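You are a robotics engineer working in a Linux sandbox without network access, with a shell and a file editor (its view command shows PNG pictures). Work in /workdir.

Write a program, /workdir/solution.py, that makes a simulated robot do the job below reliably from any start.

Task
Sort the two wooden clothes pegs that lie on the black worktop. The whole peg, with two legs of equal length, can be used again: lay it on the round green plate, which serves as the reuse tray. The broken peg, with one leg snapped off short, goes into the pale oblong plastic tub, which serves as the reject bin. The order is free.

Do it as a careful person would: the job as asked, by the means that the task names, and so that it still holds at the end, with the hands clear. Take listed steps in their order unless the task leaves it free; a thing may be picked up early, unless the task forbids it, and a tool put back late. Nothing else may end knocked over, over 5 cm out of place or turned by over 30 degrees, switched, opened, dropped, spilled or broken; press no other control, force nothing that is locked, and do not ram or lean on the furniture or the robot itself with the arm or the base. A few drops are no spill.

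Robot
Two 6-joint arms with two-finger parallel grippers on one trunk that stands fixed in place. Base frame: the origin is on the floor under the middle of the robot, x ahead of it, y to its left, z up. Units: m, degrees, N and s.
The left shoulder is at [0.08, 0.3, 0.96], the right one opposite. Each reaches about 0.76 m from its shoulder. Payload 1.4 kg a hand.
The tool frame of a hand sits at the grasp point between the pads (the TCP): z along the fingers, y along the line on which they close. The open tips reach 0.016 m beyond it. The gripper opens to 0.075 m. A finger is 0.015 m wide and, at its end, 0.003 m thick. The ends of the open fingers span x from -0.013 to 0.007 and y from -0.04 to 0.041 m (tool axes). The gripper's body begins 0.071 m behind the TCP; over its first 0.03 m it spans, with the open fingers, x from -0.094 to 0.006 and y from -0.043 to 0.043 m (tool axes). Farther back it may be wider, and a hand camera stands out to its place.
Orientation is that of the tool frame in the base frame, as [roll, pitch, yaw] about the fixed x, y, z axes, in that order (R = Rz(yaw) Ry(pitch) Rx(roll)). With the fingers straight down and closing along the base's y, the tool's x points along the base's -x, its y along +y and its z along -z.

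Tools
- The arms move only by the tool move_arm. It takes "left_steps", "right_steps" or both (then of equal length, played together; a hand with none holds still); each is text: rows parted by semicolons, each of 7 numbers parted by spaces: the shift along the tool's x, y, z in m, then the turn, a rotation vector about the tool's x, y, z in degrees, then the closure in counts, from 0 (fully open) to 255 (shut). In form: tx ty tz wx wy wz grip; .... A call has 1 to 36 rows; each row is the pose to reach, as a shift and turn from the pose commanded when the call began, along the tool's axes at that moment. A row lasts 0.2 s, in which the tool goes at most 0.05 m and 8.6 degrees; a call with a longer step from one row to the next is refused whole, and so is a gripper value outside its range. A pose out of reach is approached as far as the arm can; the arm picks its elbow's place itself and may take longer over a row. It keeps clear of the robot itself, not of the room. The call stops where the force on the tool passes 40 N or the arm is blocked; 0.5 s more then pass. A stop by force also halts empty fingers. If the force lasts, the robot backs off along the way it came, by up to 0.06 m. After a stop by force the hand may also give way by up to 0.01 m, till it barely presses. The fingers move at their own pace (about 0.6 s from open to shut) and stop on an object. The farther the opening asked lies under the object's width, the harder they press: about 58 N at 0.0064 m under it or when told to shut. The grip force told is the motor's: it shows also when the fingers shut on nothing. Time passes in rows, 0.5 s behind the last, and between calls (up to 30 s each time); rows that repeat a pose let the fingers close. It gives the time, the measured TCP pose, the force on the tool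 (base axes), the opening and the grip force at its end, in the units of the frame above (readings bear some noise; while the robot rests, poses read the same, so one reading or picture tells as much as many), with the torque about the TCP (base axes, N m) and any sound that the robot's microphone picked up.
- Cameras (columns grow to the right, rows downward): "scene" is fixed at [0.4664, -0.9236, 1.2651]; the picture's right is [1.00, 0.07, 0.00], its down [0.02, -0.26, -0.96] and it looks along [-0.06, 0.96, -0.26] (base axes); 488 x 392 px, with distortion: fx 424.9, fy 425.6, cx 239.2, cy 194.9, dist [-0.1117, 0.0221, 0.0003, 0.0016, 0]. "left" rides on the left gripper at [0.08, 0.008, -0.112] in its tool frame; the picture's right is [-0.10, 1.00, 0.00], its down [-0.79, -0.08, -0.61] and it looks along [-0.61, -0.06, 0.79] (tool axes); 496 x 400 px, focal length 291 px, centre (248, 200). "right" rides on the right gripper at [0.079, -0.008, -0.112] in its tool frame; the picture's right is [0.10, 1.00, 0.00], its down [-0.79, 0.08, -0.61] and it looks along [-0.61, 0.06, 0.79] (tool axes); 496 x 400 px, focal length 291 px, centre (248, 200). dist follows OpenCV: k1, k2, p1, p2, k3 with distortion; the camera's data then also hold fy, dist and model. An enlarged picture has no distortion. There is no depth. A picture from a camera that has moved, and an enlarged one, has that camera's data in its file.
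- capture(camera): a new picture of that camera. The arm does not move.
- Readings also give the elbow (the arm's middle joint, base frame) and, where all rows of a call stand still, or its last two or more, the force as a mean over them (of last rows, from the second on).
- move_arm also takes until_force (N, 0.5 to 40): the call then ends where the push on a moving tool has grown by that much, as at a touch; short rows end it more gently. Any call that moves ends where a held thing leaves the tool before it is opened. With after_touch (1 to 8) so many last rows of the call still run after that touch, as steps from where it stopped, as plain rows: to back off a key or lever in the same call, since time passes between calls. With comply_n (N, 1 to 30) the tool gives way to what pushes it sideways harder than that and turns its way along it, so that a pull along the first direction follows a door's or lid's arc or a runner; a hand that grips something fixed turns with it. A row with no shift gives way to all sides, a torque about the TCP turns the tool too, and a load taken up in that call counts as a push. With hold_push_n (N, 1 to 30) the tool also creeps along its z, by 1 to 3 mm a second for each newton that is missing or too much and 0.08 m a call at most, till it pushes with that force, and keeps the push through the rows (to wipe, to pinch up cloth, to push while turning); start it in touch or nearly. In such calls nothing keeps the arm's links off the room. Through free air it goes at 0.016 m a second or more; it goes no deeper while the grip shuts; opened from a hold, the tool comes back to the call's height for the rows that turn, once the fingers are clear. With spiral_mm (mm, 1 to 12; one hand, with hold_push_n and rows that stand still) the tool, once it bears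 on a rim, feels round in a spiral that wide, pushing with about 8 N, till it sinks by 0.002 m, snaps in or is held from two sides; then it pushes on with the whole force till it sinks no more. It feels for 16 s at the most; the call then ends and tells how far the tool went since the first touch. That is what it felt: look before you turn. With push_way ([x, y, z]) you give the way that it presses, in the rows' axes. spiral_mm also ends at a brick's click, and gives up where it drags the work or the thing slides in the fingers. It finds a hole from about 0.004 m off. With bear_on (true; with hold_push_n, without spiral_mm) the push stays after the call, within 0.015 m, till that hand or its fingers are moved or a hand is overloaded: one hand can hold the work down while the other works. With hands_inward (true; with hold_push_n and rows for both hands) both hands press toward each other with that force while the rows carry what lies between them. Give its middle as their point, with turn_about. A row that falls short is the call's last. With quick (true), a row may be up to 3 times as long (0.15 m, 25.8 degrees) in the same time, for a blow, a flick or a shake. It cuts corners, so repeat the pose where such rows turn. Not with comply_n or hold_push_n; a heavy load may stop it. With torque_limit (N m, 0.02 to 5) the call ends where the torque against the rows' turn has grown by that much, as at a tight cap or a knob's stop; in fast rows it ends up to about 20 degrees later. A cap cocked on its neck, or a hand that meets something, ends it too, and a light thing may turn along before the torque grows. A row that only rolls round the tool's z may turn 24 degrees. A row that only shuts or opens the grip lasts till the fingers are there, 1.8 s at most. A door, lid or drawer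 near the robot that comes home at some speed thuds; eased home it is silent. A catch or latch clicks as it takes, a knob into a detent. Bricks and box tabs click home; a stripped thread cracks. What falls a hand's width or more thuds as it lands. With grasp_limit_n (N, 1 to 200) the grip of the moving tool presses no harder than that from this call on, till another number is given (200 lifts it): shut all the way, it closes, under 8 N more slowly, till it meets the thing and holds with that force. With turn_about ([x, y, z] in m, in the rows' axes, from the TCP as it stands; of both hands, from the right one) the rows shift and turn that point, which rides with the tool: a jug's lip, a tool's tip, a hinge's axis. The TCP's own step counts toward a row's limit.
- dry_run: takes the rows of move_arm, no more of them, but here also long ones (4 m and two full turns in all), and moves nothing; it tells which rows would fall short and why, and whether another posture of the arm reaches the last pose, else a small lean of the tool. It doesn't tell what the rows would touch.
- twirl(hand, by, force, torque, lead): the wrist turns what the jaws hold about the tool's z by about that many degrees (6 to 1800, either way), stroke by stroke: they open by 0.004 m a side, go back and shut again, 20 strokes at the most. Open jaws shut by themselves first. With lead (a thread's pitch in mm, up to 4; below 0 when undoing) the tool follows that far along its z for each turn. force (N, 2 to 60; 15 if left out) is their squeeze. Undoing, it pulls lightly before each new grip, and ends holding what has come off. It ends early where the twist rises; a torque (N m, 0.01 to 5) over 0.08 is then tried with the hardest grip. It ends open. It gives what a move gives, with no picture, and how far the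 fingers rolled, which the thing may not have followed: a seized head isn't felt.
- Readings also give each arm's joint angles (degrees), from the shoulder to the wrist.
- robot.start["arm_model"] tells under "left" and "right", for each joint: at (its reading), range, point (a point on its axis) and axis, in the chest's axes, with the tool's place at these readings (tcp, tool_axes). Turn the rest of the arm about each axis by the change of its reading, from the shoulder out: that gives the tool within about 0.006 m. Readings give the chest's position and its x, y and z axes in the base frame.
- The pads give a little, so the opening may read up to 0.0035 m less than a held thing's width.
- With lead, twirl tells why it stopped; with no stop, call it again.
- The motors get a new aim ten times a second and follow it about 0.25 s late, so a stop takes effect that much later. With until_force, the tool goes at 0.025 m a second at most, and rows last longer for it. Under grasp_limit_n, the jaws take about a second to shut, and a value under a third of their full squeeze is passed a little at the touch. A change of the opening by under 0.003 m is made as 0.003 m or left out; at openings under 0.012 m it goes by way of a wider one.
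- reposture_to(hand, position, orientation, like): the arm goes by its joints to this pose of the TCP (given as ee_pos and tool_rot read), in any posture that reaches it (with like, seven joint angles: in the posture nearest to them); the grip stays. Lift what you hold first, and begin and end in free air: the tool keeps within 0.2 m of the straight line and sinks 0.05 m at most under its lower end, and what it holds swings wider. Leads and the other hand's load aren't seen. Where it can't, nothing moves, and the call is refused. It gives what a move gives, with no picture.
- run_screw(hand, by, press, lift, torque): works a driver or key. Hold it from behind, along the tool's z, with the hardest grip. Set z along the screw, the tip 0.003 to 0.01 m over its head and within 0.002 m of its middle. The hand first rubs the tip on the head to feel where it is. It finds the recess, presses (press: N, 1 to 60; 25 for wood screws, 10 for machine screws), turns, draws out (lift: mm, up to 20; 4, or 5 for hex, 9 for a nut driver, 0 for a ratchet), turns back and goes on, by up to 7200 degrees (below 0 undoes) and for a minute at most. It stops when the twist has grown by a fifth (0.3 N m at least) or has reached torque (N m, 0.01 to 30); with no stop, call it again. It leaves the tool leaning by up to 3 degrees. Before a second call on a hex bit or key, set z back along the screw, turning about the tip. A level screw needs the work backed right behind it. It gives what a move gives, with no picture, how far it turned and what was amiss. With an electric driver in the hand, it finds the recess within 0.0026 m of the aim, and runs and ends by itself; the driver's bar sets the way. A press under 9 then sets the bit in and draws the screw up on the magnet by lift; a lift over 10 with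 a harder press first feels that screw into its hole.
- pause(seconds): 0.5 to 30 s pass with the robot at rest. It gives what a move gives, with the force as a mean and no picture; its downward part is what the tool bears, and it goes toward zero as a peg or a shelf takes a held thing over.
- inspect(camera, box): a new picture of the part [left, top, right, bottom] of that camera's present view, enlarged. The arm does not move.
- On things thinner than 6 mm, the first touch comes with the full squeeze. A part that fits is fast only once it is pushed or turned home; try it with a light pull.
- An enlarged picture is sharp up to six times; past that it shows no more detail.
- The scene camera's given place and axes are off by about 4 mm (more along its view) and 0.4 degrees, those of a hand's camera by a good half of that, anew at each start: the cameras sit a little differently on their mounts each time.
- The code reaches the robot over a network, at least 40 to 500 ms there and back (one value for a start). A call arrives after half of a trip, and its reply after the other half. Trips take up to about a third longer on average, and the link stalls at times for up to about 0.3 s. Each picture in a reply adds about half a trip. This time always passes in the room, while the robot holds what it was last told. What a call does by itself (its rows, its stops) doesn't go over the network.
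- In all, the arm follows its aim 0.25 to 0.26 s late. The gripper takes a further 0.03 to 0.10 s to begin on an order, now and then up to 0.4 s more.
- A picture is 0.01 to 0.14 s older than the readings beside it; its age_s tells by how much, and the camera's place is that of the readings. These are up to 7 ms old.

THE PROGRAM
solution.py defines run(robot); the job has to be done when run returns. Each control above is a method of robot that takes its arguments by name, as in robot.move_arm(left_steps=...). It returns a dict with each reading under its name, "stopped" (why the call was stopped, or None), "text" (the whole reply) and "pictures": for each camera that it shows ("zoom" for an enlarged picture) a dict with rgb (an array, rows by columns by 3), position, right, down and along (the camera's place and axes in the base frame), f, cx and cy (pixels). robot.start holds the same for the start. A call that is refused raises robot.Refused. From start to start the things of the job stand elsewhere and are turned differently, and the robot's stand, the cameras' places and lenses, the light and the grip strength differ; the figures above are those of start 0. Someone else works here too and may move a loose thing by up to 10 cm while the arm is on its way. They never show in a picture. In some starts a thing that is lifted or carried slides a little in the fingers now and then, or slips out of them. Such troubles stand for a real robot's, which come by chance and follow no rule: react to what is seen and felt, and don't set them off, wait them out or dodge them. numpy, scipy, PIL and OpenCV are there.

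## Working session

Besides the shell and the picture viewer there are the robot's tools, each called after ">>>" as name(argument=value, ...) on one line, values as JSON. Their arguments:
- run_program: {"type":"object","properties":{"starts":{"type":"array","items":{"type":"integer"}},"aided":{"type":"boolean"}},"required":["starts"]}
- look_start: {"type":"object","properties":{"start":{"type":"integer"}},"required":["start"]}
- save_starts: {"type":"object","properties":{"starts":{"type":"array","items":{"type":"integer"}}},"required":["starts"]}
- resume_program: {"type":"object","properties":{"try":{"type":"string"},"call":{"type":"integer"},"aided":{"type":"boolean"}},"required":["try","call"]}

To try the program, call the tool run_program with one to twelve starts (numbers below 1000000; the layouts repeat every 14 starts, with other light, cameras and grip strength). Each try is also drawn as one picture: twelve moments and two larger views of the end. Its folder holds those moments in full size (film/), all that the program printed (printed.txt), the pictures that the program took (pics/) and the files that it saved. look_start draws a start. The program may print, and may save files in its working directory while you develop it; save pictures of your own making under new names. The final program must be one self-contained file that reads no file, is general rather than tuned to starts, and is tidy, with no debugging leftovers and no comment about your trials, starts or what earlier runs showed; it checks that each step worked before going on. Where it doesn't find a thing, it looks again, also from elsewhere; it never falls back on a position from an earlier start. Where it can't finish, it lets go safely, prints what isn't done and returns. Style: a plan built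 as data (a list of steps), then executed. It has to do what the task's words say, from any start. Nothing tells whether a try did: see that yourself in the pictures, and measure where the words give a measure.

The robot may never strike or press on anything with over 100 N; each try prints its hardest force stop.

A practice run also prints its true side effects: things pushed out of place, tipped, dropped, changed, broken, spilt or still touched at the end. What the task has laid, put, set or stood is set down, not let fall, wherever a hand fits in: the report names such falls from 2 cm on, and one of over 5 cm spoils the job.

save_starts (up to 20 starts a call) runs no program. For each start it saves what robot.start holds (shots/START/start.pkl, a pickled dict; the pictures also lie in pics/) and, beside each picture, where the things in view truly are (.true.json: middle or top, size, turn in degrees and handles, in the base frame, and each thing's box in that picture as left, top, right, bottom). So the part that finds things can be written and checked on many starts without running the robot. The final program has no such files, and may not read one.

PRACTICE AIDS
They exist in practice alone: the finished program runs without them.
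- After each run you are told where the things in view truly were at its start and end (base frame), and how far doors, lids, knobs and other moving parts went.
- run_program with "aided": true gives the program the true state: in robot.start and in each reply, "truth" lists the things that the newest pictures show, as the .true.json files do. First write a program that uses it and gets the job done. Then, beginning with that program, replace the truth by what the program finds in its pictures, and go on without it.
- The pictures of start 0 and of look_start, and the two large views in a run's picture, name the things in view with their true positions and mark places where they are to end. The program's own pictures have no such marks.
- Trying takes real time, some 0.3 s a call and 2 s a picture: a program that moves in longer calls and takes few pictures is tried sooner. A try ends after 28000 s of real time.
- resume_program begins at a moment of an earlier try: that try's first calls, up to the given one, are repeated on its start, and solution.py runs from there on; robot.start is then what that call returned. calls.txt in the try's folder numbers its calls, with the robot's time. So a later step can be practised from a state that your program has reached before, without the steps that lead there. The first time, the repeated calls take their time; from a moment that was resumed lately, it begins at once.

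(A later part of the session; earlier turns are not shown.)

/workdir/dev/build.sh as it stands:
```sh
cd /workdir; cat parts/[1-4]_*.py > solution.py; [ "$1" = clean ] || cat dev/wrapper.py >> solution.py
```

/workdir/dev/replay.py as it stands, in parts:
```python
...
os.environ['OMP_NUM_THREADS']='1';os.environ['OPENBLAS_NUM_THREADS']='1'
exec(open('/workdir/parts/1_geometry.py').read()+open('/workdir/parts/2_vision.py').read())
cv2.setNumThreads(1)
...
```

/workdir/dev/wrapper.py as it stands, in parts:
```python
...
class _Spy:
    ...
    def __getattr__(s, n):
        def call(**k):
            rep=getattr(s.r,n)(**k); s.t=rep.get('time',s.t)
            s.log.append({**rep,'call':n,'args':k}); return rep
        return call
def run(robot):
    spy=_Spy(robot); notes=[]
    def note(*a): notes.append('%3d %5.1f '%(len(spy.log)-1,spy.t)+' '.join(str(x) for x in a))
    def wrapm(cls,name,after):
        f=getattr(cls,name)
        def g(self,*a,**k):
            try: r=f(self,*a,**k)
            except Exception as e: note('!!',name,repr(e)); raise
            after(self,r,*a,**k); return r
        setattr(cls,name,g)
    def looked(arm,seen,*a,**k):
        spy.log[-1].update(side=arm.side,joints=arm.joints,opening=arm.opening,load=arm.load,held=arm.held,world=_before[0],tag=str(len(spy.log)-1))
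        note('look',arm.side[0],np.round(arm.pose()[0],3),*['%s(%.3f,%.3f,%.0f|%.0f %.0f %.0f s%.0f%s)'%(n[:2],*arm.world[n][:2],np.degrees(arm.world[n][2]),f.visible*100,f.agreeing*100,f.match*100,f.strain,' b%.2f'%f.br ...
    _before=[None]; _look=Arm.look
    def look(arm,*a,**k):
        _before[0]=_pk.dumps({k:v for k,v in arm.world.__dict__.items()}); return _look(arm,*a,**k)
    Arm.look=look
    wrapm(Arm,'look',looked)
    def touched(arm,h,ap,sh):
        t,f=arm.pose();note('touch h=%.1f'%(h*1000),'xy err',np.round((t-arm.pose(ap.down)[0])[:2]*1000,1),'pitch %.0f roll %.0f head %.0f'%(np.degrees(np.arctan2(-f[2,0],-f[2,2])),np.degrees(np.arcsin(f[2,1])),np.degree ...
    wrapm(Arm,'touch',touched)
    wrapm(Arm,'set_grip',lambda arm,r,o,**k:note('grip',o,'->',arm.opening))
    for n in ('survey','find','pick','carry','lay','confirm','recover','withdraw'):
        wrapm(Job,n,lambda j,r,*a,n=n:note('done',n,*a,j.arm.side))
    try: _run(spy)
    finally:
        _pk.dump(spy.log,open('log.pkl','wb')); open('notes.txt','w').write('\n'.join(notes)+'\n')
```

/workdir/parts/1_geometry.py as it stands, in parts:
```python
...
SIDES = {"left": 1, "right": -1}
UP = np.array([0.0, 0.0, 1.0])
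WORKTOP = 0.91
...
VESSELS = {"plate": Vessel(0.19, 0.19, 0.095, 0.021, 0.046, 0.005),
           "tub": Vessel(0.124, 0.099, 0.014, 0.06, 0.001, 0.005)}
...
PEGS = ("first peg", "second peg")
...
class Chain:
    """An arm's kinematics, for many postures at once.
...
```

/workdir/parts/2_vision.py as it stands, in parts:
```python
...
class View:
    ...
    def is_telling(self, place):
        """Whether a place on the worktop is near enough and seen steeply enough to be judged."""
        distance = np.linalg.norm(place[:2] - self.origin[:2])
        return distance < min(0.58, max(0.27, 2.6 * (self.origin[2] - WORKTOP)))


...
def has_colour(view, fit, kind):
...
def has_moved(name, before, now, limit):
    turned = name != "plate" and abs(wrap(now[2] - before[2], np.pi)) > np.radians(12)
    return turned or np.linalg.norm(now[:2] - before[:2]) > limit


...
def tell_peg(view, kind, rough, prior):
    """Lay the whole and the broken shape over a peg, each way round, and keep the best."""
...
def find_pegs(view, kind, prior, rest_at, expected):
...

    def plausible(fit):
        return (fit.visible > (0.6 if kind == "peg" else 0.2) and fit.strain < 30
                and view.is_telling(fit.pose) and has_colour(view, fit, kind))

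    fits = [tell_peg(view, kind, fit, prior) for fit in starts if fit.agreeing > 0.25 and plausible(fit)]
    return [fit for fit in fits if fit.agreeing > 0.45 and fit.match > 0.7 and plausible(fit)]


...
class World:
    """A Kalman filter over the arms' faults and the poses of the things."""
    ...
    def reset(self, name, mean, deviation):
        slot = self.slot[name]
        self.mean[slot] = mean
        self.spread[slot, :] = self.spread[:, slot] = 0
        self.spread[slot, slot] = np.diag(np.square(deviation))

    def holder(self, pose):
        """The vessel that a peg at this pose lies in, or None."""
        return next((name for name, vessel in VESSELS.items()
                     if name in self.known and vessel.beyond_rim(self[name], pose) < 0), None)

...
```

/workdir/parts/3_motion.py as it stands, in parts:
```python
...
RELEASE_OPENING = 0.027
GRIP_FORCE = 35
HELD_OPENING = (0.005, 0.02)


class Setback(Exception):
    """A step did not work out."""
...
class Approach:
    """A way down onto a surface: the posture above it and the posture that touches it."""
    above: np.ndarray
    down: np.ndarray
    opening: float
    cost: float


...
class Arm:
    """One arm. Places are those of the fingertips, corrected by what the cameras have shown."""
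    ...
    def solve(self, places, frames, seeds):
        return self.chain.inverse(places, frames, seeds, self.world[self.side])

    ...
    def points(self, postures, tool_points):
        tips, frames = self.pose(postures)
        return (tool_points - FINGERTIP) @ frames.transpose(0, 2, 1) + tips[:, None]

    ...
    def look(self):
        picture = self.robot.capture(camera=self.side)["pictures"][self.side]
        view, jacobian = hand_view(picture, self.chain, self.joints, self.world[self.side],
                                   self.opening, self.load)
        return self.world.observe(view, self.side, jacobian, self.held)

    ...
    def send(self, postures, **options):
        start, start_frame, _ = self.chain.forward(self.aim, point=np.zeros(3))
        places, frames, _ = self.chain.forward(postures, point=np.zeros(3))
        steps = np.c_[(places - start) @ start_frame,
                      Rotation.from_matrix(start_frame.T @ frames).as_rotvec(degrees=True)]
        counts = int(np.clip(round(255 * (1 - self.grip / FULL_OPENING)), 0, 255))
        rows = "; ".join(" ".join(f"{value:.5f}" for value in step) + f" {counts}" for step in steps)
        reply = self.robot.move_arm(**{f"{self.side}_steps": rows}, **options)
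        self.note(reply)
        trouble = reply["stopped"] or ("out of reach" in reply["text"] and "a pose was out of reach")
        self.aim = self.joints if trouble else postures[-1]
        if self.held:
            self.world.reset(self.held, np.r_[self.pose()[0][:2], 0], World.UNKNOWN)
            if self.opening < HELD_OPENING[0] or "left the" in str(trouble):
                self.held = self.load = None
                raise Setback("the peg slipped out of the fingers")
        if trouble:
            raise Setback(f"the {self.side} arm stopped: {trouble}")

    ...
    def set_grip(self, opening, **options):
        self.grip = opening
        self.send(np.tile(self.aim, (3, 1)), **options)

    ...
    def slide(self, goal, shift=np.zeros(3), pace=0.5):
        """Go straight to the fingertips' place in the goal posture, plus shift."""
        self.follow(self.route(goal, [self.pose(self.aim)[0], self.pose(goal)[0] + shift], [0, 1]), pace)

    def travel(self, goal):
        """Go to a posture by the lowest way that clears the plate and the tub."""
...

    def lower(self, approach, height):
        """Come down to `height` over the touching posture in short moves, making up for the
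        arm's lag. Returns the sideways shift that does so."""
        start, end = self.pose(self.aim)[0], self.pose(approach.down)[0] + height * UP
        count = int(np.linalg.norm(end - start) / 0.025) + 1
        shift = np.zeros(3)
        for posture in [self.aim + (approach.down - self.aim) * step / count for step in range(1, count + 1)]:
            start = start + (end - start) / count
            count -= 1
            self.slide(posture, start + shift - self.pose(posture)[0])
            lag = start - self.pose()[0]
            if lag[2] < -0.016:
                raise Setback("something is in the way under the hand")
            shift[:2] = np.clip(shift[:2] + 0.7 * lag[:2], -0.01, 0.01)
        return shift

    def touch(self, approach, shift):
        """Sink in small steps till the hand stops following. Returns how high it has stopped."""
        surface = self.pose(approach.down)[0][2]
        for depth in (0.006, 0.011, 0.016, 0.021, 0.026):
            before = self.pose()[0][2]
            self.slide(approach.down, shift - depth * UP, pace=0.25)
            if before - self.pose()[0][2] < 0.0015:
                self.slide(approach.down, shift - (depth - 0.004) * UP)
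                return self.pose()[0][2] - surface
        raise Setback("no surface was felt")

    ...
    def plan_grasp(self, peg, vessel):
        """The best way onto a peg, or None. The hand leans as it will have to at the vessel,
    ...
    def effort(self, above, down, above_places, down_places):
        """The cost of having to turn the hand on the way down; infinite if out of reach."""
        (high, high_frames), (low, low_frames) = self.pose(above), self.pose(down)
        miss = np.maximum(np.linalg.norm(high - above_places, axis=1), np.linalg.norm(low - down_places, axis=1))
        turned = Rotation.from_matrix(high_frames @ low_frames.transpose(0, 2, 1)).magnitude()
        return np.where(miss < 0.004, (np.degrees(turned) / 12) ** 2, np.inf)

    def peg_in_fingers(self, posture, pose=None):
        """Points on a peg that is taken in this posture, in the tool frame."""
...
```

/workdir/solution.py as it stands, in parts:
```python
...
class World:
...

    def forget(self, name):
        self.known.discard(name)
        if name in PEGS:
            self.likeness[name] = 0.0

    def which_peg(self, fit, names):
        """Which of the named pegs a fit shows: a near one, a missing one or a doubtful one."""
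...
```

```bash
cd /workdir && export OMP_NUM_THREADS=1 OPENBLAS_NUM_THREADS=1 && python - <<'E'
def rep(a,b):
    global s
    assert s.count(a)==1,(s.count(a),a)
    s=s.replace(a,b)
p='parts/2_vision.py';s=open(p).read()
rep('''    def plausible(fit):
        return (fit.visible > (0.6 if kind == "peg" else 0.2) and fit.strain < 30
                and view.is_telling(fit.pose) and has_colour(view, fit, kind))

    fits = [tell_peg(view, kind, fit, prior) for fit in starts if fit.agreeing > 0.25 and plausible(fit)]
    return [fit for fit in fits if fit.agreeing > 0.45 and fit.match > 0.7 and plausible(fit)]
''','''    least_visible, least_agreeing = (0.6, 0.45) if kind == "peg" else (0.2, 0.72)

    def plausible(fit):
        return (fit.visible > least_visible and fit.strain < 30
                and view.is_telling(fit.pose) and has_colour(view, fit, kind))

    fits = [tell_peg(view, kind, fit, prior) for fit in starts if fit.agreeing > 0.25 and plausible(fit)]
    return [fit for fit in fits if fit.agreeing > least_agreeing and fit.match > 0.68 and plausible(fit)]
''')
rep('''    def holder(self, pose):''','''    def forget(self, name):
        self.known.discard(name)
        if name in PEGS:
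            self.broken[name] = 0.0

    def holder(self, pose):''')
open(p,'w').write(s)

p='parts/3_motion.py';s=open(p).read()
rep('''            self.world.reset(self.held, np.r_[self.pose()[0][:2], 0], World.UNKNOWN)
''','''            peg = self.points(self.joints[None], self.load)[0, :, :2]
            along = peg[-1] - peg[3]
            self.world.reset(self.held, np.r_[peg.mean(axis=0), np.arctan2(along[1], along[0])], World.UNKNOWN)
''')
a=s.index("    def lower(");b=s.index("    def touch(")
s=s[:a]+'''    def lower(self, approach, height, watched=None):
        """Come down to `height` over the touching posture in short moves, making up for the
        arm's lag and seeing that the watched thing stays. Returns the shift that makes up for it."""
        first, start = self.aim, self.pose(self.aim)[0]
        end = self.pose(approach.down)[0] + height * UP
        planned = watched and self.world[watched]
        shift = np.zeros(3)
        for share in np.linspace(0, 1, int(np.linalg.norm(end - start) / 0.025) + 2)[1:]:
            posture, place = first + share * (approach.down - first), start + share * (end - start)
            self.slide(posture, place + shift - self.pose(posture)[0])
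            lag = place - self.pose()[0]
            if lag[2] < -0.016:
                raise Setback("something is in the way under the hand")
            shift[:2] = np.clip(shift[:2] + 0.7 * lag[:2], -0.01, 0.01)
            if watched:
                self.watch(watched, planned)
        return shift

    def watch(self, name, planned):
        if name not in self.look() or has_moved(name, planned, self.world[name], LEEWAY.get(name, 0.007)):
            raise Setback(f"the {name if name in VESSELS else 'peg'} is no longer where the hand is going")

'''+s[b:]
rep('''HELD_OPENING = (0.005, 0.02)
''','''HELD_OPENING = (0.005, 0.02)
LEEWAY = {"plate": 0.02, "tub": 0.01}  # how far a vessel may lie from where the hand is going
''')
rep('''        """The cost of having to turn the hand on the way down; infinite if out of reach."""''',
'''        """The cost of turning the joints to get there, and the hand on the way down;
        infinite if out of reach."""''')
rep('''        return np.where(miss < 0.004, (np.degrees(turned) / 12) ** 2, np.inf)
''','''        detour = np.abs(above - self.aim).max(axis=1)
        return np.where(miss < 0.004, (np.degrees(turned) / 12) ** 2 + 1.5 * np.minimum(detour, 1), np.inf)
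''')
open(p,'w').write(s)
E
cat > parts/4_job.py <<'E'
# ---------------------------------------------------------------- the job

DESTINATIONS = {"whole": "plate", "broken": "tub"}
MAX_SETBACKS = 10  # for each peg

# Where the left hand looks from: fingertips, heading and pitch. The right one mirrors it.
REST = ((0.25, 0.31, 1.11), -3, 27)
INWARD = ((0.26, 0.16, 1.11), -15, 27)
NEAR_LOOKOUTS = [((0.31, 0.20, 1.03), -20, 8), ((0.26, 0.42, 1.09), 12, 24)]
FAR_LOOKOUTS = [((0.42, 0.10, 1.05), -20, 24), ((0.44, 0.32, 1.05), -10, 24), ((0.33, 0.36, 1.03), 10, 8)]


class Job:
    """The steps that a plan is made of. Each checks its result and raises Setback if it is bad."""

    def __init__(self, robot):
        chains = {side: Chain(robot.start, side) for side in SIDES}
        self.world = World(chains)
        self.arms = [Arm(robot, side, chains[side], self.world) for side in SIDES]
        self.arm = self.arms[0]  # the one at work
        self.source = None  # the way down to where the held peg was taken
        self.way = None  # the way down that the working hand is on
        self.names = {}  # sort -> name of the peg, once one has been told from close by
        self.sorted = set()

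    # ---- helpers

    def peg(self, sort):
        return self.names.get(sort) or self.world.peg(sort)

    def is_home(self, sort):
        peg = self.peg(sort)
        return peg in self.world.known and self.world.holder(self.world[peg]) == DESTINATIONS[sort]

    def look_from(self, arm, lookout):
        (x, y, z), heading, pitch = lookout
        sign = SIDES[arm.side]
        arm.grip = 0.0
        arm.travel(arm.posture(np.array([x, sign * y, z]), np.radians(sign * heading), np.radians(pitch)))
        return arm.look()

    def rest(self, arm):
        if np.linalg.norm(arm.pose()[0] - np.multiply(REST[0], [1, SIDES[arm.side], 1])) > 0.04:
            self.look_from(arm, REST)

    def lookouts_over_tub(self, arm):
        """Lookouts that between them show the tub's floor."""
        (x, y, _), sign = self.world["tub"], SIDES[arm.side]
        if "tub" not in self.world.known or sign * y < -0.05:
            return []
        bearing = sign * np.degrees(arm.bearing(self.world["tub"]))
        return [((x, sign * y, WORKTOP + 0.1), bearing + swing, 8) for swing in (0, 55, -55)]

    def search(self, names):
        """Look from one place after another, with the free hands, till all are seen afresh."""
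        missing = set(names)
        side = np.mean([self.world[name][1] for name in names])
        arms = sorted((arm for arm in self.arms if not arm.held), key=lambda arm: -SIDES[arm.side] * side)
        rounds = [lambda arm: [REST, INWARD], lambda arm: NEAR_LOOKOUTS]
        if len(arms) == len(self.arms):
            rounds += [lambda arm: FAR_LOOKOUTS, self.lookouts_over_tub]
        for lookouts in rounds:
            for arm in arms:
                for lookout in lookouts(arm):
                    if missing:
                        missing -= set(self.look_from(arm, lookout))
                self.rest(arm)
        for name in missing:
            self.world.forget(name)
        return not missing

    def hover(self, sort):
        """Bring the open fingers over the peg, following it if it has been moved."""
        arm, peg, vessel = self.arm, self.peg(sort), DESTINATIONS[sort]
        grasp = arm.plan_grasp(peg, vessel)
        for _ in range(5):
            if not grasp:
                raise Setback(f"the {sort} peg is out of reach")
            pose, reached = self.world[peg], grasp
            arm.grip = grasp.opening
            arm.travel(grasp.above)
            if peg not in arm.look():
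                raise Setback(f"the {sort} peg is not where it was seen")
            if self.peg(sort) != peg:
                raise Setback(f"seen from close by, this is not the {sort} peg")
            grasp = arm.plan_grasp(peg, vessel)
            if grasp and not has_moved(peg, pose, self.world[peg], 0.012) and grasp.is_like(reached):
                arm.grip = grasp.opening
                return grasp
        raise Setback(f"the {sort} peg does not stay in one place")

    def plan_laying(self, sort):
        laying = self.arm.plan_laying(DESTINATIONS[sort], self.arm.load)
        if not laying:
            raise Setback(f"the {DESTINATIONS[sort]} is out of reach")
        return laying

    def come_up(self):
        way, self.way = self.way, None
        if way:
            self.arm.slide(way.above)

    def let_go(self):
        self.arm.held = self.arm.load = None
        self.arm.set_grip(RELEASE_OPENING)
        self.come_up()

    def put_back(self):
        """Set a held peg down where it was taken."""
        arm = self.arm
        if arm.held:
            arm.travel(self.source.above)
            self.way = self.source
            try:
                arm.touch(self.source, arm.lower(self.source, 0.012))
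            finally:
                self.let_go()

    # ---- steps

    def survey(self):
        """Raise the hands, and look over the worktop with each."""
        for arm in self.arms:
            height = arm.pose()[0][2]
            if height < WORKTOP + 0.04:
                arm.slide(arm.aim, np.array([-0.015, 0, WORKTOP + 0.08 - height]), pace=0.7)
        for arm in sorted(self.arms, key=lambda arm: arm is not self.arm):
            self.look_from(arm, INWARD)
            self.look_from(arm, REST)

    def find(self, sort):
        """Make sure that the peg and its vessel are known."""
        wanted = {self.peg(sort), DESTINATIONS[sort]} if self.names else {*PEGS, *VESSELS}
        if wanted - self.world.known:
            self.search(wanted - self.world.known)
        for name in (self.peg(sort), DESTINATIONS[sort]):
            if name not in self.world.known:
                raise Setback(f"the {name if name in VESSELS else sort + ' peg'} was not found")

    def pick(self, sort):
        """Take the peg with the arm that best reaches both it and its vessel."""
        peg, vessel = self.peg(sort), DESTINATIONS[sort]
        costs = {}
        for arm in self.arms:
            grasp = arm.plan_grasp(peg, vessel)
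            laying = grasp and arm.plan_laying(vessel, arm.peg_in_fingers(grasp.down))
            if laying:
                costs[arm] = grasp.cost + laying.cost
        if not costs:
            raise Setback(f"no arm reaches both the {sort} peg and the {vessel}")
        arm = self.arm = min(costs, key=costs.get)
        for other in self.arms:
            if other is not arm:
                self.rest(other)

        grasp = self.way = self.hover(sort)
        if arm.touch(grasp, arm.lower(grasp, 0.014, peg)) > 0.011:
            raise Setback("the fingers came down on something")
        arm.set_grip(0.0, grasp_limit_n=GRIP_FORCE)
        if not HELD_OPENING[0] < arm.opening < HELD_OPENING[1]:
            arm.set_grip(grasp.opening)
            raise Setback(f"the fingers did not close on the {sort} peg")
        self.names = {other: name for other in DESTINATIONS for name in PEGS if (other == sort) == (name == peg)}
        self.source = grasp
        arm.held, arm.load = peg, arm.peg_in_fingers(arm.joints, self.world[peg])
        if self.world.holder(self.world[peg]) != "tub":
            self.way = None
            arm.slide(grasp.down, 0.025 * UP)
        self.come_up()

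    def carry(self, sort):
        """Bring the peg to just short of its vessel, from where all of that is in view."""
        arm, vessel = self.arm, DESTINATIONS[sort]
        for _ in range(4):
            pose, laying = self.world[vessel], self.plan_laying(sort)
            tip, frame = arm.pose(laying.above)
            back = frame[:, 0] * [1, 1, 0] / np.linalg.norm(frame[:2, 0])
            arm.travel(arm.solve(tip + 0.055 * back, frame[None], laying.above)[0])
            if vessel not in arm.look():
                if not self.search([vessel]):
                    raise Setback(f"the {vessel} was not found")
            elif not has_moved(vessel, pose, self.world[vessel], 0.025):
                return
        raise Setback(f"the {vessel} could not be seen from close by")

    def lay(self, sort):
        """Set the peg down on the vessel's floor, and let go."""
        arm, vessel = self.arm, DESTINATIONS[sort]
        pose, reached = self.world[vessel], self.plan_laying(sort)
        arm.travel(reached.above)
        arm.watch(vessel, pose)
        pose, laying = self.world[vessel], self.plan_laying(sort)
        if not laying.is_like(reached):
            arm.travel(laying.above)
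        self.way = laying
        if arm.touch(laying, arm.lower(laying, 0.012, vessel)) > 0.016:
            raise Setback(f"the {sort} peg stopped above the {vessel}'s floor")
        arm.watch(vessel, pose)
        self.let_go()

    def confirm(self, sort):
        """See that the peg lies in its vessel."""
        arm, peg = self.arm, self.peg(sort)
        arm.grip = 0.06
        arm.slide(arm.aim, 0.015 * UP)
        if peg not in arm.look():
            self.search([peg])
        self.check(sort)

    def check(self, sort):
        self.sorted.discard(sort)
        if not self.is_home(sort):
            raise Setback(f"the {sort} peg was not seen in the {DESTINATIONS[sort]}")
        self.sorted.add(sort)

    def recover(self, sort):
        """After a setback: get the hand clear, and look again for what is not in it."""
        arm, vessel = self.arm, DESTINATIONS[sort]
        self.come_up()
        if arm.held and not (vessel in self.world.known and arm.plan_laying(vessel, arm.load)):
            self.put_back()
        if not arm.held:
            self.search([self.peg(sort), vessel])

    def give_up(self):
        self.come_up()
        self.put_back()

    def withdraw(self):
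        """Take both hands away from the things."""
        self.come_up()
        for arm in self.arms:
            self.rest(arm)

    def is_needless(self, action, sort=None):
        """Whether a step would redo what has already been reached."""
        if action in ("find", "pick") and self.arm.held:
            return True
        return action in ("pick", "carry", "lay") and not self.arm.held and self.is_home(sort)


def sorting_steps(sort):
    return [(action, sort) for action in ("find", "pick", "carry", "lay", "confirm")]


def run(robot):
    job = Job(robot)
    plan = [("survey",), *sorting_steps("whole"), *sorting_steps("broken"),
            ("survey",), ("check", "whole"), ("check", "broken"), ("withdraw",)]
    setbacks = dict.fromkeys(DESTINATIONS, 0)
    while plan:
        action, *subject = plan.pop(0)
        try:
            if not job.is_needless(action, *subject):
                getattr(job, action)(*subject)
        except (Setback, robot.Refused) as trouble:
            print(f"{action}: {trouble}")
            for sort in subject:
                setbacks[sort] += 1
                plan = [step for step in plan if step not in sorting_steps(sort)]
                again = setbacks[sort] <= MAX_SETBACKS
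                plan = ([("recover", sort), *sorting_steps(sort)] if again else [("give_up",)]) + plan
    for sort, vessel in DESTINATIONS.items():
        print(f"The {sort} peg is in the {vessel}." if sort in job.sorted
              else f"Not done: the {sort} peg is not known to be in the {vessel}.")
E
python - <<'E'
p='/workdir/parts/3_motion.py';s=open(p).read()
a='''    opening: float
    cost: float
'''
assert s.count(a)==1
s=s.replace(a,a+'''
    def is_like(self, other):
        return np.abs(self.above - other.above).max() < 0.25
''')
open(p,'w').write(s)
p='/workdir/dev/wrapper.py';s=open(p).read()
s=s.replace("'recover','withdraw')","'recover','withdraw','give_up')")
s=s.replace("            s.log.append({**rep,'call':n,'args':k}); return rep","            s.log.append({**rep,'call':n,'args':k})\n            if rep.get('stopped'): print('STOPPED',len(s.log)-1,rep['stopped'])\n            return rep")
open(p,'w').write(s)
E
sh dev/build.sh && python -c "import solution" && cat dev/plantest.py
```

```text
import pickle,json,time,types
exec(''.join(open(f'/workdir/parts/{n}.py').read() for n in('1_geometry','2_vision','3_motion','4_job')))
N={'side plate':'plate','empty food tub':'tub','wooden clothes peg':'first peg','broken clothes peg':'second peg'}
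def layout(i):
    T={}
    for j in(i,i+14):
        for c in('scene','left','right'):
            try:
                for t in json.load(open(f'/workdir/shots/{j}/pics/000_{c}.true.json'))['things']:
                    if t['name'] in N: T[N[t['name']]]=np.r_[(t.get('centre') or t['top'])[:2],np.radians(t['yaw'])]
            except FileNotFoundError: pass
    return T
def ang(arm,q):
    f=arm.pose(q)[1];return 'h%4.0f p%3.0f r%3.0f'%(np.degrees(np.arctan2(-f[0,1],f[1,1])),np.degrees(np.arctan2(-f[2,0],-f[2,2])),np.degrees(np.arcsin(f[2,1])))
def mkjob(i,T):
    job=Job(types.SimpleNamespace(start=pickle.load(open(f'/workdir/shots/{i}/start.pkl','rb'))))
    for k,v in T.items(): job.world.reset(k,v,[.001]*3);job.world.known.add(k)
    return job
if __name__=='__main__':
  for i in range(14):
    T=layout(i);job=mkjob(i,T)
    if len(T)<4: print(i,'missing',T.keys());continue
    for peg,v in(('first peg','plate'),('second peg','tub')):
        res=[]
        for arm in job.arms:
            t0=time.process_time();g=arm.plan_grasp(peg,v);l=g and arm.plan_laying(v,arm.peg_in_fingers(g.down))
            if l: res.append((g.cost+l.cost,'%2d %5s %s grasp c%4.1f %s (up %s) yaw%4.0f o%.0f | lay c%4.1f %s (up %s) gap %.0f %.1fs'%(i,v,arm.side[0],g.cost,ang(arm,g.down),ang(arm,g.above),np.degrees(T[peg][2]),g.opening*1e3,l.cost,ang(arm,l.down),ang(arm,l.above),arm.clearance(l.down[None],.027,arm.peg_in_fingers(g.down))[0]*1e3,time.process_time()-t0)))
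        print(min(res)[1] if res else (i,v,'NONE'),len(res))
```

>>> run_program(starts=[7,8,9,10,11,12,13], aided=true)

```text
start 7: the program ran to its end; ended at 137 s after 75 calls; force stops 0; side effects: none; picture: runs/009_start7/film.png
truly, at the start (base frame, m): wooden clothes peg middle [0.424, 0.221, 0.914], turned -171.0 degrees; side plate top [0.505, 0.088, 0.915], turned 173.0 degrees; broken clothes peg middle [0.355, -0.293, 0.915], turned -76.0 degrees; empty food tub middle [0.47, -0.139, 0.94], turned 84.0 degrees; hob front left knob middle [0.46, 0.4, 0.93], turned to 0.0 degrees (shut 0.0, open 160.0); double oven main temperature dial middle [0.35, 0.475, 0.798], turned to 0.0 degrees (shut 0.0, open 260.0); side plate middle [0.505, 0.088, 0.921], turned 173.0 degrees; double oven main function dial middle [0.35, 0.575, 0.798], turned to 0.0 degrees (shut 0.0, open 180.0); wooden canister lid middle [0.7, 0.262, 1.034], turned -90.0 degrees; orange canister middle [0.7, 0.262, 0.971], turned -76.0 degrees; wooden canister lid middle [0.7, 0.163, 1.034], turned -90.0 degrees; orange canister middle [0.7, 0.163, 0.971], turned -76.0 degrees
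truly, at the end (base frame, m): wooden clothes peg middle [0.505, 0.088, 0.919], turned 154.0 degrees; side plate top [0.505, 0.088, 0.915], turned 173.0 degrees; broken clothes peg middle [0.471, -0.138, 0.919], turned 82.0 degrees; empty food tub middle [0.47, -0.139, 0.94], turned 84.0 degrees; hob front left knob middle [0.46, 0.4, 0.93], turned to 0.0 degrees (shut 0.0, open 160.0); hob back left knob middle [0.577, 0.4, 0.93], turned to 0.0 degrees (shut 0.0, open 160.0); side plate middle [0.505, 0.088, 0.921], turned 173.0 degrees
truly, parts that move: hob front left knob turns from 0 (shut) to 160 (open) degrees: 0 at the start, 0 to 0 on the way, 0 at the end; double oven main temperature dial turns from 0 (shut) to 260 (open) degrees: 0 at the start, 0 to 0 on the way, 0 at the end; double oven main function dial turns from 0 (shut) to 180 (open) degrees: 0 at the start, 0 to 0 on the way, 0 at the end; hob back left knob turns from 0 (shut) to 160 (open) degrees: 0 at the start, 0 to 0 on the way, 0 at the end; hob back right knob turns from 0 (shut) to 160 (open) degrees: 0 at the start, 0 to 0 on the way, 0 at the end; pan top drawer slides from 0 (shut) to 445 (open) mm: 0 at the start, 0 to 0 on the way, 0 at the end; hob front right knob turns from 0 (shut) to 160 (open) degrees: 0 at the start, 0 to 0 on the way, 0 at the end
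The whole peg is in the plate.
The broken peg is in the tub.

start 8: the program ran to its end; ended at 117 s after 76 calls; force stops 0; side effects: none; picture: runs/009_start8/film.png
truly, at the start (base frame, m): wooden clothes peg middle [0.535, 0.195, 0.914], turned 17.0 degrees; side plate top [0.472, -0.006, 0.915], turned -97.0 degrees; broken clothes peg middle [0.383, -0.21, 0.915], turned -128.0 degrees; empty food tub middle [0.517, -0.205, 0.94], turned 134.0 degrees; side plate middle [0.472, -0.006, 0.921], turned -97.0 degrees; wooden canister lid middle [0.7, 0.176, 1.034], turned -90.0 degrees; orange canister middle [0.7, 0.176, 0.971], turned -76.0 degrees; pan top drawer middle [0.569, 0.141, 0.744], slid to 0.0 (shut 0.0, open 0.445); steel frothing jug middle [0.636, -0.583, 0.993], turned -90.0 degrees; brew head seal middle [0.64, -0.603, 1.103], slid to 0.0 (shut 0.0, open 0.012); brew head clamp lever middle [0.655, -0.513, 1.182], turned to 0.0 degrees (shut 0.0, open 80.0)
truly, at the end (base frame, m): wooden clothes peg middle [0.476, -0.011, 0.919], turned -37.0 degrees; side plate top [0.472, -0.006, 0.915], turned -97.0 degrees; broken clothes peg middle [0.515, -0.204, 0.919], turned 133.0 degrees; empty food tub middle [0.517, -0.206, 0.94], turned 134.0 degrees; espresso machine power button middle [0.576, -0.561, 1.162], slid to -0.0 (shut 0.0, open 0.003); side plate middle [0.472, -0.006, 0.921], turned -97.0 degrees; espresso machine single shot button middle [0.576, -0.603, 1.162], slid to -0.0 (shut 0.0, open 0.003)
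truly, parts that move: pan top drawer slides from 0 (shut) to 445 (open) mm: 0 at the start, 0 to 0 on the way, 0 at the end; brew head seal slides from 0 (shut) to 12 (open) mm: 0 at the start, 0 to 0 on the way, 0 at the end; brew head clamp lever turns from 0 (shut) to 80 (open) degrees: 0 at the start, 0 to 0 on the way, 0 at the end; hob front left knob turns from 0 (shut) to 160 (open) degrees: 0 at the start, 0 to 0 on the way, 0 at the end; espresso machine power button slides from 0 (shut) to 3 (open) mm: -0 at the start, -0 to -0 on the way, -0 at the end; espresso machine single shot button slides from 0 (shut) to 3 (open) mm: -0 at the start, -0 to -0 on the way, -0 at the end; kettle lid turns from 0 (shut) to 82 (open) degrees: -0 at the start, -0 to -0 on the way, -0 at the end; kettle switch turns from 0 (shut) to 14 (open) degrees: 0 at the start, 0 to 0 on the way, 0 at the end
The whole peg is in the plate.
The broken peg is in the tub.

start 9: the program ran to its end; ended at 113 s after 73 calls; force stops 0; side effects: none; picture: runs/009_start9/film.png
truly, at the start (base frame, m): wooden clothes peg middle [0.487, 0.142, 0.914], turned 72.0 degrees; side plate top [0.52, -0.044, 0.915], turned -90.0 degrees; broken clothes peg middle [0.401, -0.26, 0.915], turned -61.0 degrees; empty food tub middle [0.521, -0.272, 0.94], turned 175.0 degrees; hob front left knob middle [0.46, 0.55, 0.93], turned to 0.0 degrees (shut 0.0, open 160.0); hob back left knob middle [0.577, 0.55, 0.93], turned to 0.0 degrees (shut 0.0, open 160.0); side plate middle [0.52, -0.044, 0.921], turned -90.0 degrees
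truly, at the end (base frame, m): wooden clothes peg middle [0.519, -0.047, 0.919], turned 143.0 degrees; side plate top [0.52, -0.044, 0.915], turned -90.0 degrees; broken clothes peg middle [0.522, -0.271, 0.919], turned -6.0 degrees; empty food tub middle [0.525, -0.272, 0.94], turned 175.0 degrees; hob front left knob middle [0.46, 0.55, 0.93], turned to 0.0 degrees (shut 0.0, open 160.0); side plate middle [0.52, -0.044, 0.921], turned -90.0 degrees
truly, parts that move: hob front left knob turns from 0 (shut) to 160 (open) degrees: 0 at the start, 0 to 0 on the way, 0 at the end; hob back left knob turns from 0 (shut) to 160 (open) degrees: 0 at the start, 0 to 0 on the way, 0 at the end; pan top drawer slides from 0 (shut) to 445 (open) mm: 0 at the start, 0 to 0 on the way, 0 at the end; hob back right knob turns from 0 (shut) to 160 (open) degrees: 0 at the start, 0 to 0 on the way, 0 at the end; pan middle drawer slides from 0 (shut) to 445 (open) mm: 0 at the start, 0 to 0 on the way, 0 at the end; kettle switch turns from 0 (shut) to 14 (open) degrees: 0 at the start, 0 to 0 on the way, 0 at the end; kettle lid turns from 0 (shut) to 82 (open) degrees: -0 at the start, -0 to -0 on the way, -0 at the end
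The whole peg is in the plate.
The broken peg is in the tub.

start 10: the program ran to its end; ended at 124 s after 74 calls; force stops 0; side effects: none; picture: runs/009_start10/film.png
truly, at the start (base frame, m): wooden clothes peg middle [0.508, 0.109, 0.914], turned 137.0 degrees; side plate top [0.504, -0.077, 0.915], turned -176.0 degrees; broken clothes peg middle [0.367, -0.223, 0.915], turned -53.0 degrees; empty food tub middle [0.509, -0.343, 0.94], turned -133.0 degrees; hob front left knob middle [0.46, 0.45, 0.93], turned to 0.0 degrees (shut 0.0, open 160.0); hob back left knob middle [0.577, 0.45, 0.93], turned to 0.0 degrees (shut 0.0, open 160.0); double oven main temperature dial middle [0.35, 0.525, 0.798], turned to 0.0 degrees (shut 0.0, open 260.0); wooden canister lid middle [0.7, 0.109, 1.035], turned -90.0 degrees; side plate middle [0.504, -0.077, 0.921], turned -176.0 degrees; orange canister middle [0.7, 0.109, 0.971], turned -76.0 degrees
truly, at the end (base frame, m): wooden clothes peg middle [0.509, -0.081, 0.919], turned 140.0 degrees; side plate top [0.504, -0.077, 0.915], turned -176.0 degrees; broken clothes peg middle [0.507, -0.342, 0.919], turned 45.0 degrees; empty food tub middle [0.509, -0.343, 0.94], turned -133.0 degrees; hob front left knob middle [0.46, 0.45, 0.93], turned to 0.0 degrees (shut 0.0, open 160.0); side plate middle [0.504, -0.077, 0.921], turned -176.0 degrees; hob back left knob middle [0.577, 0.45, 0.93], turned to 0.0 degrees (shut 0.0, open 160.0)
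truly, parts that move: hob front left knob turns from 0 (shut) to 160 (open) degrees: 0 at the start, 0 to 0 on the way, 0 at the end; hob back left knob turns from 0 (shut) to 160 (open) degrees: 0 at the start, 0 to 0 on the way, 0 at the end; double oven main temperature dial turns from 0 (shut) to 260 (open) degrees: 0 at the start, 0 to 0 on the way, 0 at the end; pan top drawer slides from 0 (shut) to 445 (open) mm: 0 at the start, 0 to 0 on the way, 0 at the end; hob back right knob turns from 0 (shut) to 160 (open) degrees: 0 at the start, 0 to 0 on the way, 0 at the end; kettle lid turns from 0 (shut) to 82 (open) degrees: -0 at the start, -0 to -0 on the way, -0 at the end; kettle switch turns from 0 (shut) to 14 (open) degrees: 0 at the start, 0 to 0 on the way, 0 at the end; brew head clamp lever turns from 0 (shut) to 80 (open) degrees: 0 at the start, 0 to 0 on the way, 0 at the end
The whole peg is in the plate.
The broken peg is in the tub.

start 11: the program ran to its end; ended at 386 s after 215 calls; force stops 1, the hardest at 40 N; side effects: none; picture: runs/009_start11/film.png
truly, at the start (base frame, m): wooden clothes peg middle [0.472, 0.159, 0.914], turned -122.0 degrees; side plate top [0.514, 0.003, 0.915], turned -92.0 degrees; broken clothes peg middle [0.418, -0.225, 0.915], turned 175.0 degrees; empty food tub middle [0.611, -0.226, 0.94], turned -84.0 degrees; hob front left knob middle [0.46, 0.5, 0.93], turned to 0.0 degrees (shut 0.0, open 160.0); hob back left knob middle [0.577, 0.5, 0.93], turned to 0.0 degrees (shut 0.0, open 160.0); double oven main temperature dial middle [0.35, 0.575, 0.798], turned to 0.0 degrees (shut 0.0, open 260.0); side plate middle [0.514, 0.003, 0.921], turned -92.0 degrees; wooden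 canister lid middle [0.738, 0.216, 1.034], turned -90.0 degrees; orange canister middle [0.738, 0.216, 0.971], turned -76.0 degrees
truly, at the end (base frame, m): wooden clothes peg middle [0.52, -0.002, 0.919], turned 146.0 degrees; side plate top [0.514, 0.003, 0.915], turned -92.0 degrees; broken clothes peg middle [0.436, -0.217, 0.915], turned 177.0 degrees; empty food tub middle [0.611, -0.225, 0.94], turned -84.0 degrees; hob front left knob middle [0.46, 0.5, 0.93], turned to 0.0 degrees (shut 0.0, open 160.0); hob back left knob middle [0.577, 0.5, 0.93], turned to 0.0 degrees (shut 0.0, open 160.0)
truly, parts that move: hob front left knob turns from 0 (shut) to 160 (open) degrees: 0 at the start, 0 to 0 on the way, 0 at the end; hob back left knob turns from 0 (shut) to 160 (open) degrees: 0 at the start, 0 to 0 on the way, 0 at the end; double oven main temperature dial turns from 0 (shut) to 260 (open) degrees: 0 at the start, 0 to 0 on the way, 0 at the end; pan top drawer slides from 0 (shut) to 445 (open) mm: 0 at the start, 0 to 0 on the way, 0 at the end; hob back right knob turns from 0 (shut) to 160 (open) degrees: 0 at the start, 0 to 0 on the way, 0 at the end; hob front right knob turns from 0 (shut) to 160 (open) degrees: 0 at the start, 0 to 0 on the way, 0 at the end; kettle lid turns from 0 (shut) to 82 (open) degrees: -0 at the start, -0 to -0 on the way, -0 at the end; kettle switch turns from 0 (shut) to 14 (open) degrees: 0 at the start, 0 to 0 on the way, 0 at the end
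pick: the whole peg is not where it was seen
lay: the tub is no longer where the hand is going
lay: the tub is no longer where the hand is going
lay: the tub is no longer where the hand is going
carry: the tub was not found
lay: the tub is no longer where the hand is going
lay: the tub is no longer where the hand is going
carry: the tub was not found
lay: the tub is no longer where the hand is going
STOPPED 179 stopped in row 2 (right hand): the force on the tool passed its limit at 40 N (the readings are from after the stop); the commanded pose is now the measured one
carry: the right arm stopped: stopped in row 2 (right hand): the force on the tool passed its limit at 40 N (the readings are from after the stop); the commanded pose is now the measured one
lay: the tub is no longer where the hand is going
carry: the tub was not found
check: the broken peg was not seen in the tub
The whole peg is in the plate.
Not done: the broken peg is not known to be in the tub.

start 12: the program ran to its end; ended at 206 s after 106 calls; force stops 0; side effects: none; picture: runs/009_start12/film.png
truly, at the start (base frame, m): wooden clothes peg middle [0.362, 0.198, 0.914], turned 2.0 degrees; side plate top [0.499, 0.031, 0.915], turned 177.0 degrees; broken clothes peg middle [0.378, -0.205, 0.915], turned -16.0 degrees; empty food tub middle [0.526, -0.184, 0.94], turned -18.0 degrees; hob front left knob middle [0.46, 0.35, 0.93], turned to 0.0 degrees (shut 0.0, open 160.0); double oven main temperature dial middle [0.35, 0.425, 0.798], turned to 0.0 degrees (shut 0.0, open 260.0); hob back left knob middle [0.577, 0.35, 0.93], turned to 0.0 degrees (shut 0.0, open 160.0); double oven main function dial middle [0.35, 0.525, 0.798], turned to 0.0 degrees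 (shut 0.0, open 180.0); side plate middle [0.499, 0.031, 0.921], turned 177.0 degrees; wooden canister lid middle [0.7, 0.213, 1.034], turned -90.0 degrees; orange canister middle [0.7, 0.213, 0.971], turned -76.0 degrees; wooden canister lid middle [0.7, 0.114, 1.034], turned -90.0 degrees; orange canister middle [0.7, 0.114, 0.971], turned -76.0 degrees
truly, at the end (base frame, m): wooden clothes peg middle [0.497, 0.029, 0.919], turned -32.0 degrees; side plate top [0.499, 0.031, 0.915], turned 177.0 degrees; broken clothes peg middle [0.525, -0.181, 0.919], turned -16.0 degrees; empty food tub middle [0.527, -0.18, 0.94], turned -19.0 degrees; hob front left knob middle [0.46, 0.35, 0.93], turned to 0.0 degrees (shut 0.0, open 160.0); hob back left knob middle [0.577, 0.35, 0.93], turned to 0.0 degrees (shut 0.0, open 160.0); side plate middle [0.499, 0.031, 0.921], turned 177.0 degrees
truly, parts that move: hob front left knob turns from 0 (shut) to 160 (open) degrees: 0 at the start, 0 to 0 on the way, 0 at the end; double oven main temperature dial turns from 0 (shut) to 260 (open) degrees: 0 at the start, 0 to 0 on the way, 0 at the end; hob back left knob turns from 0 (shut) to 160 (open) degrees: 0 at the start, 0 to 0 on the way, 0 at the end; double oven main function dial turns from 0 (shut) to 180 (open) degrees: 0 at the start, 0 to 0 on the way, 0 at the end; hob back right knob turns from 0 (shut) to 160 (open) degrees: 0 at the start, 0 to 0 on the way, 0 at the end; pan top drawer slides from 0 (shut) to 445 (open) mm: 0 at the start, 0 to 0 on the way, 0 at the end; kettle lid turns from 0 (shut) to 82 (open) degrees: -0 at the start, -0 to -0 on the way, -0 at the end
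The whole peg is in the plate.
The broken peg is in the tub.

start 13: the program ran to its end; ended at 148 s after 80 calls; force stops 0; side effects: none; picture: runs/009_start13/film.png
truly, at the start (base frame, m): wooden clothes peg middle [0.401, 0.164, 0.914], turned -75.0 degrees; side plate top [0.574, 0.204, 0.915], turned -84.0 degrees; broken clothes peg middle [0.413, -0.082, 0.915], turned -103.0 degrees; empty food tub middle [0.547, -0.194, 0.94], turned 165.0 degrees; side plate middle [0.574, 0.204, 0.921], turned -84.0 degrees; pan top drawer middle [0.619, 0.091, 0.744], slid to 0.0 (shut 0.0, open 0.445)
truly, at the end (base frame, m): wooden clothes peg middle [0.574, 0.207, 0.919], turned -11.0 degrees; side plate top [0.574, 0.204, 0.915], turned -84.0 degrees; broken clothes peg middle [0.549, -0.197, 0.919], turned 162.0 degrees; empty food tub middle [0.547, -0.194, 0.94], turned 165.0 degrees; side plate middle [0.574, 0.204, 0.921], turned -84.0 degrees; hob front left knob middle [0.51, 0.6, 0.93], turned to 0.0 degrees (shut 0.0, open 160.0)
truly, parts that move: pan top drawer slides from 0 (shut) to 445 (open) mm: 0 at the start, 0 to 0 on the way, 0 at the end; hob front left knob turns from 0 (shut) to 160 (open) degrees: 0 at the start, 0 to 0 on the way, 0 at the end; kettle lid turns from 0 (shut) to 82 (open) degrees: -0 at the start, -0 to -0 on the way, -0 at the end; kettle switch turns from 0 (shut) to 14 (open) degrees: 0 at the start, 0 to 0 on the way, 0 at the end
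The whole peg is in the plate.
The broken peg is in the tub.
```

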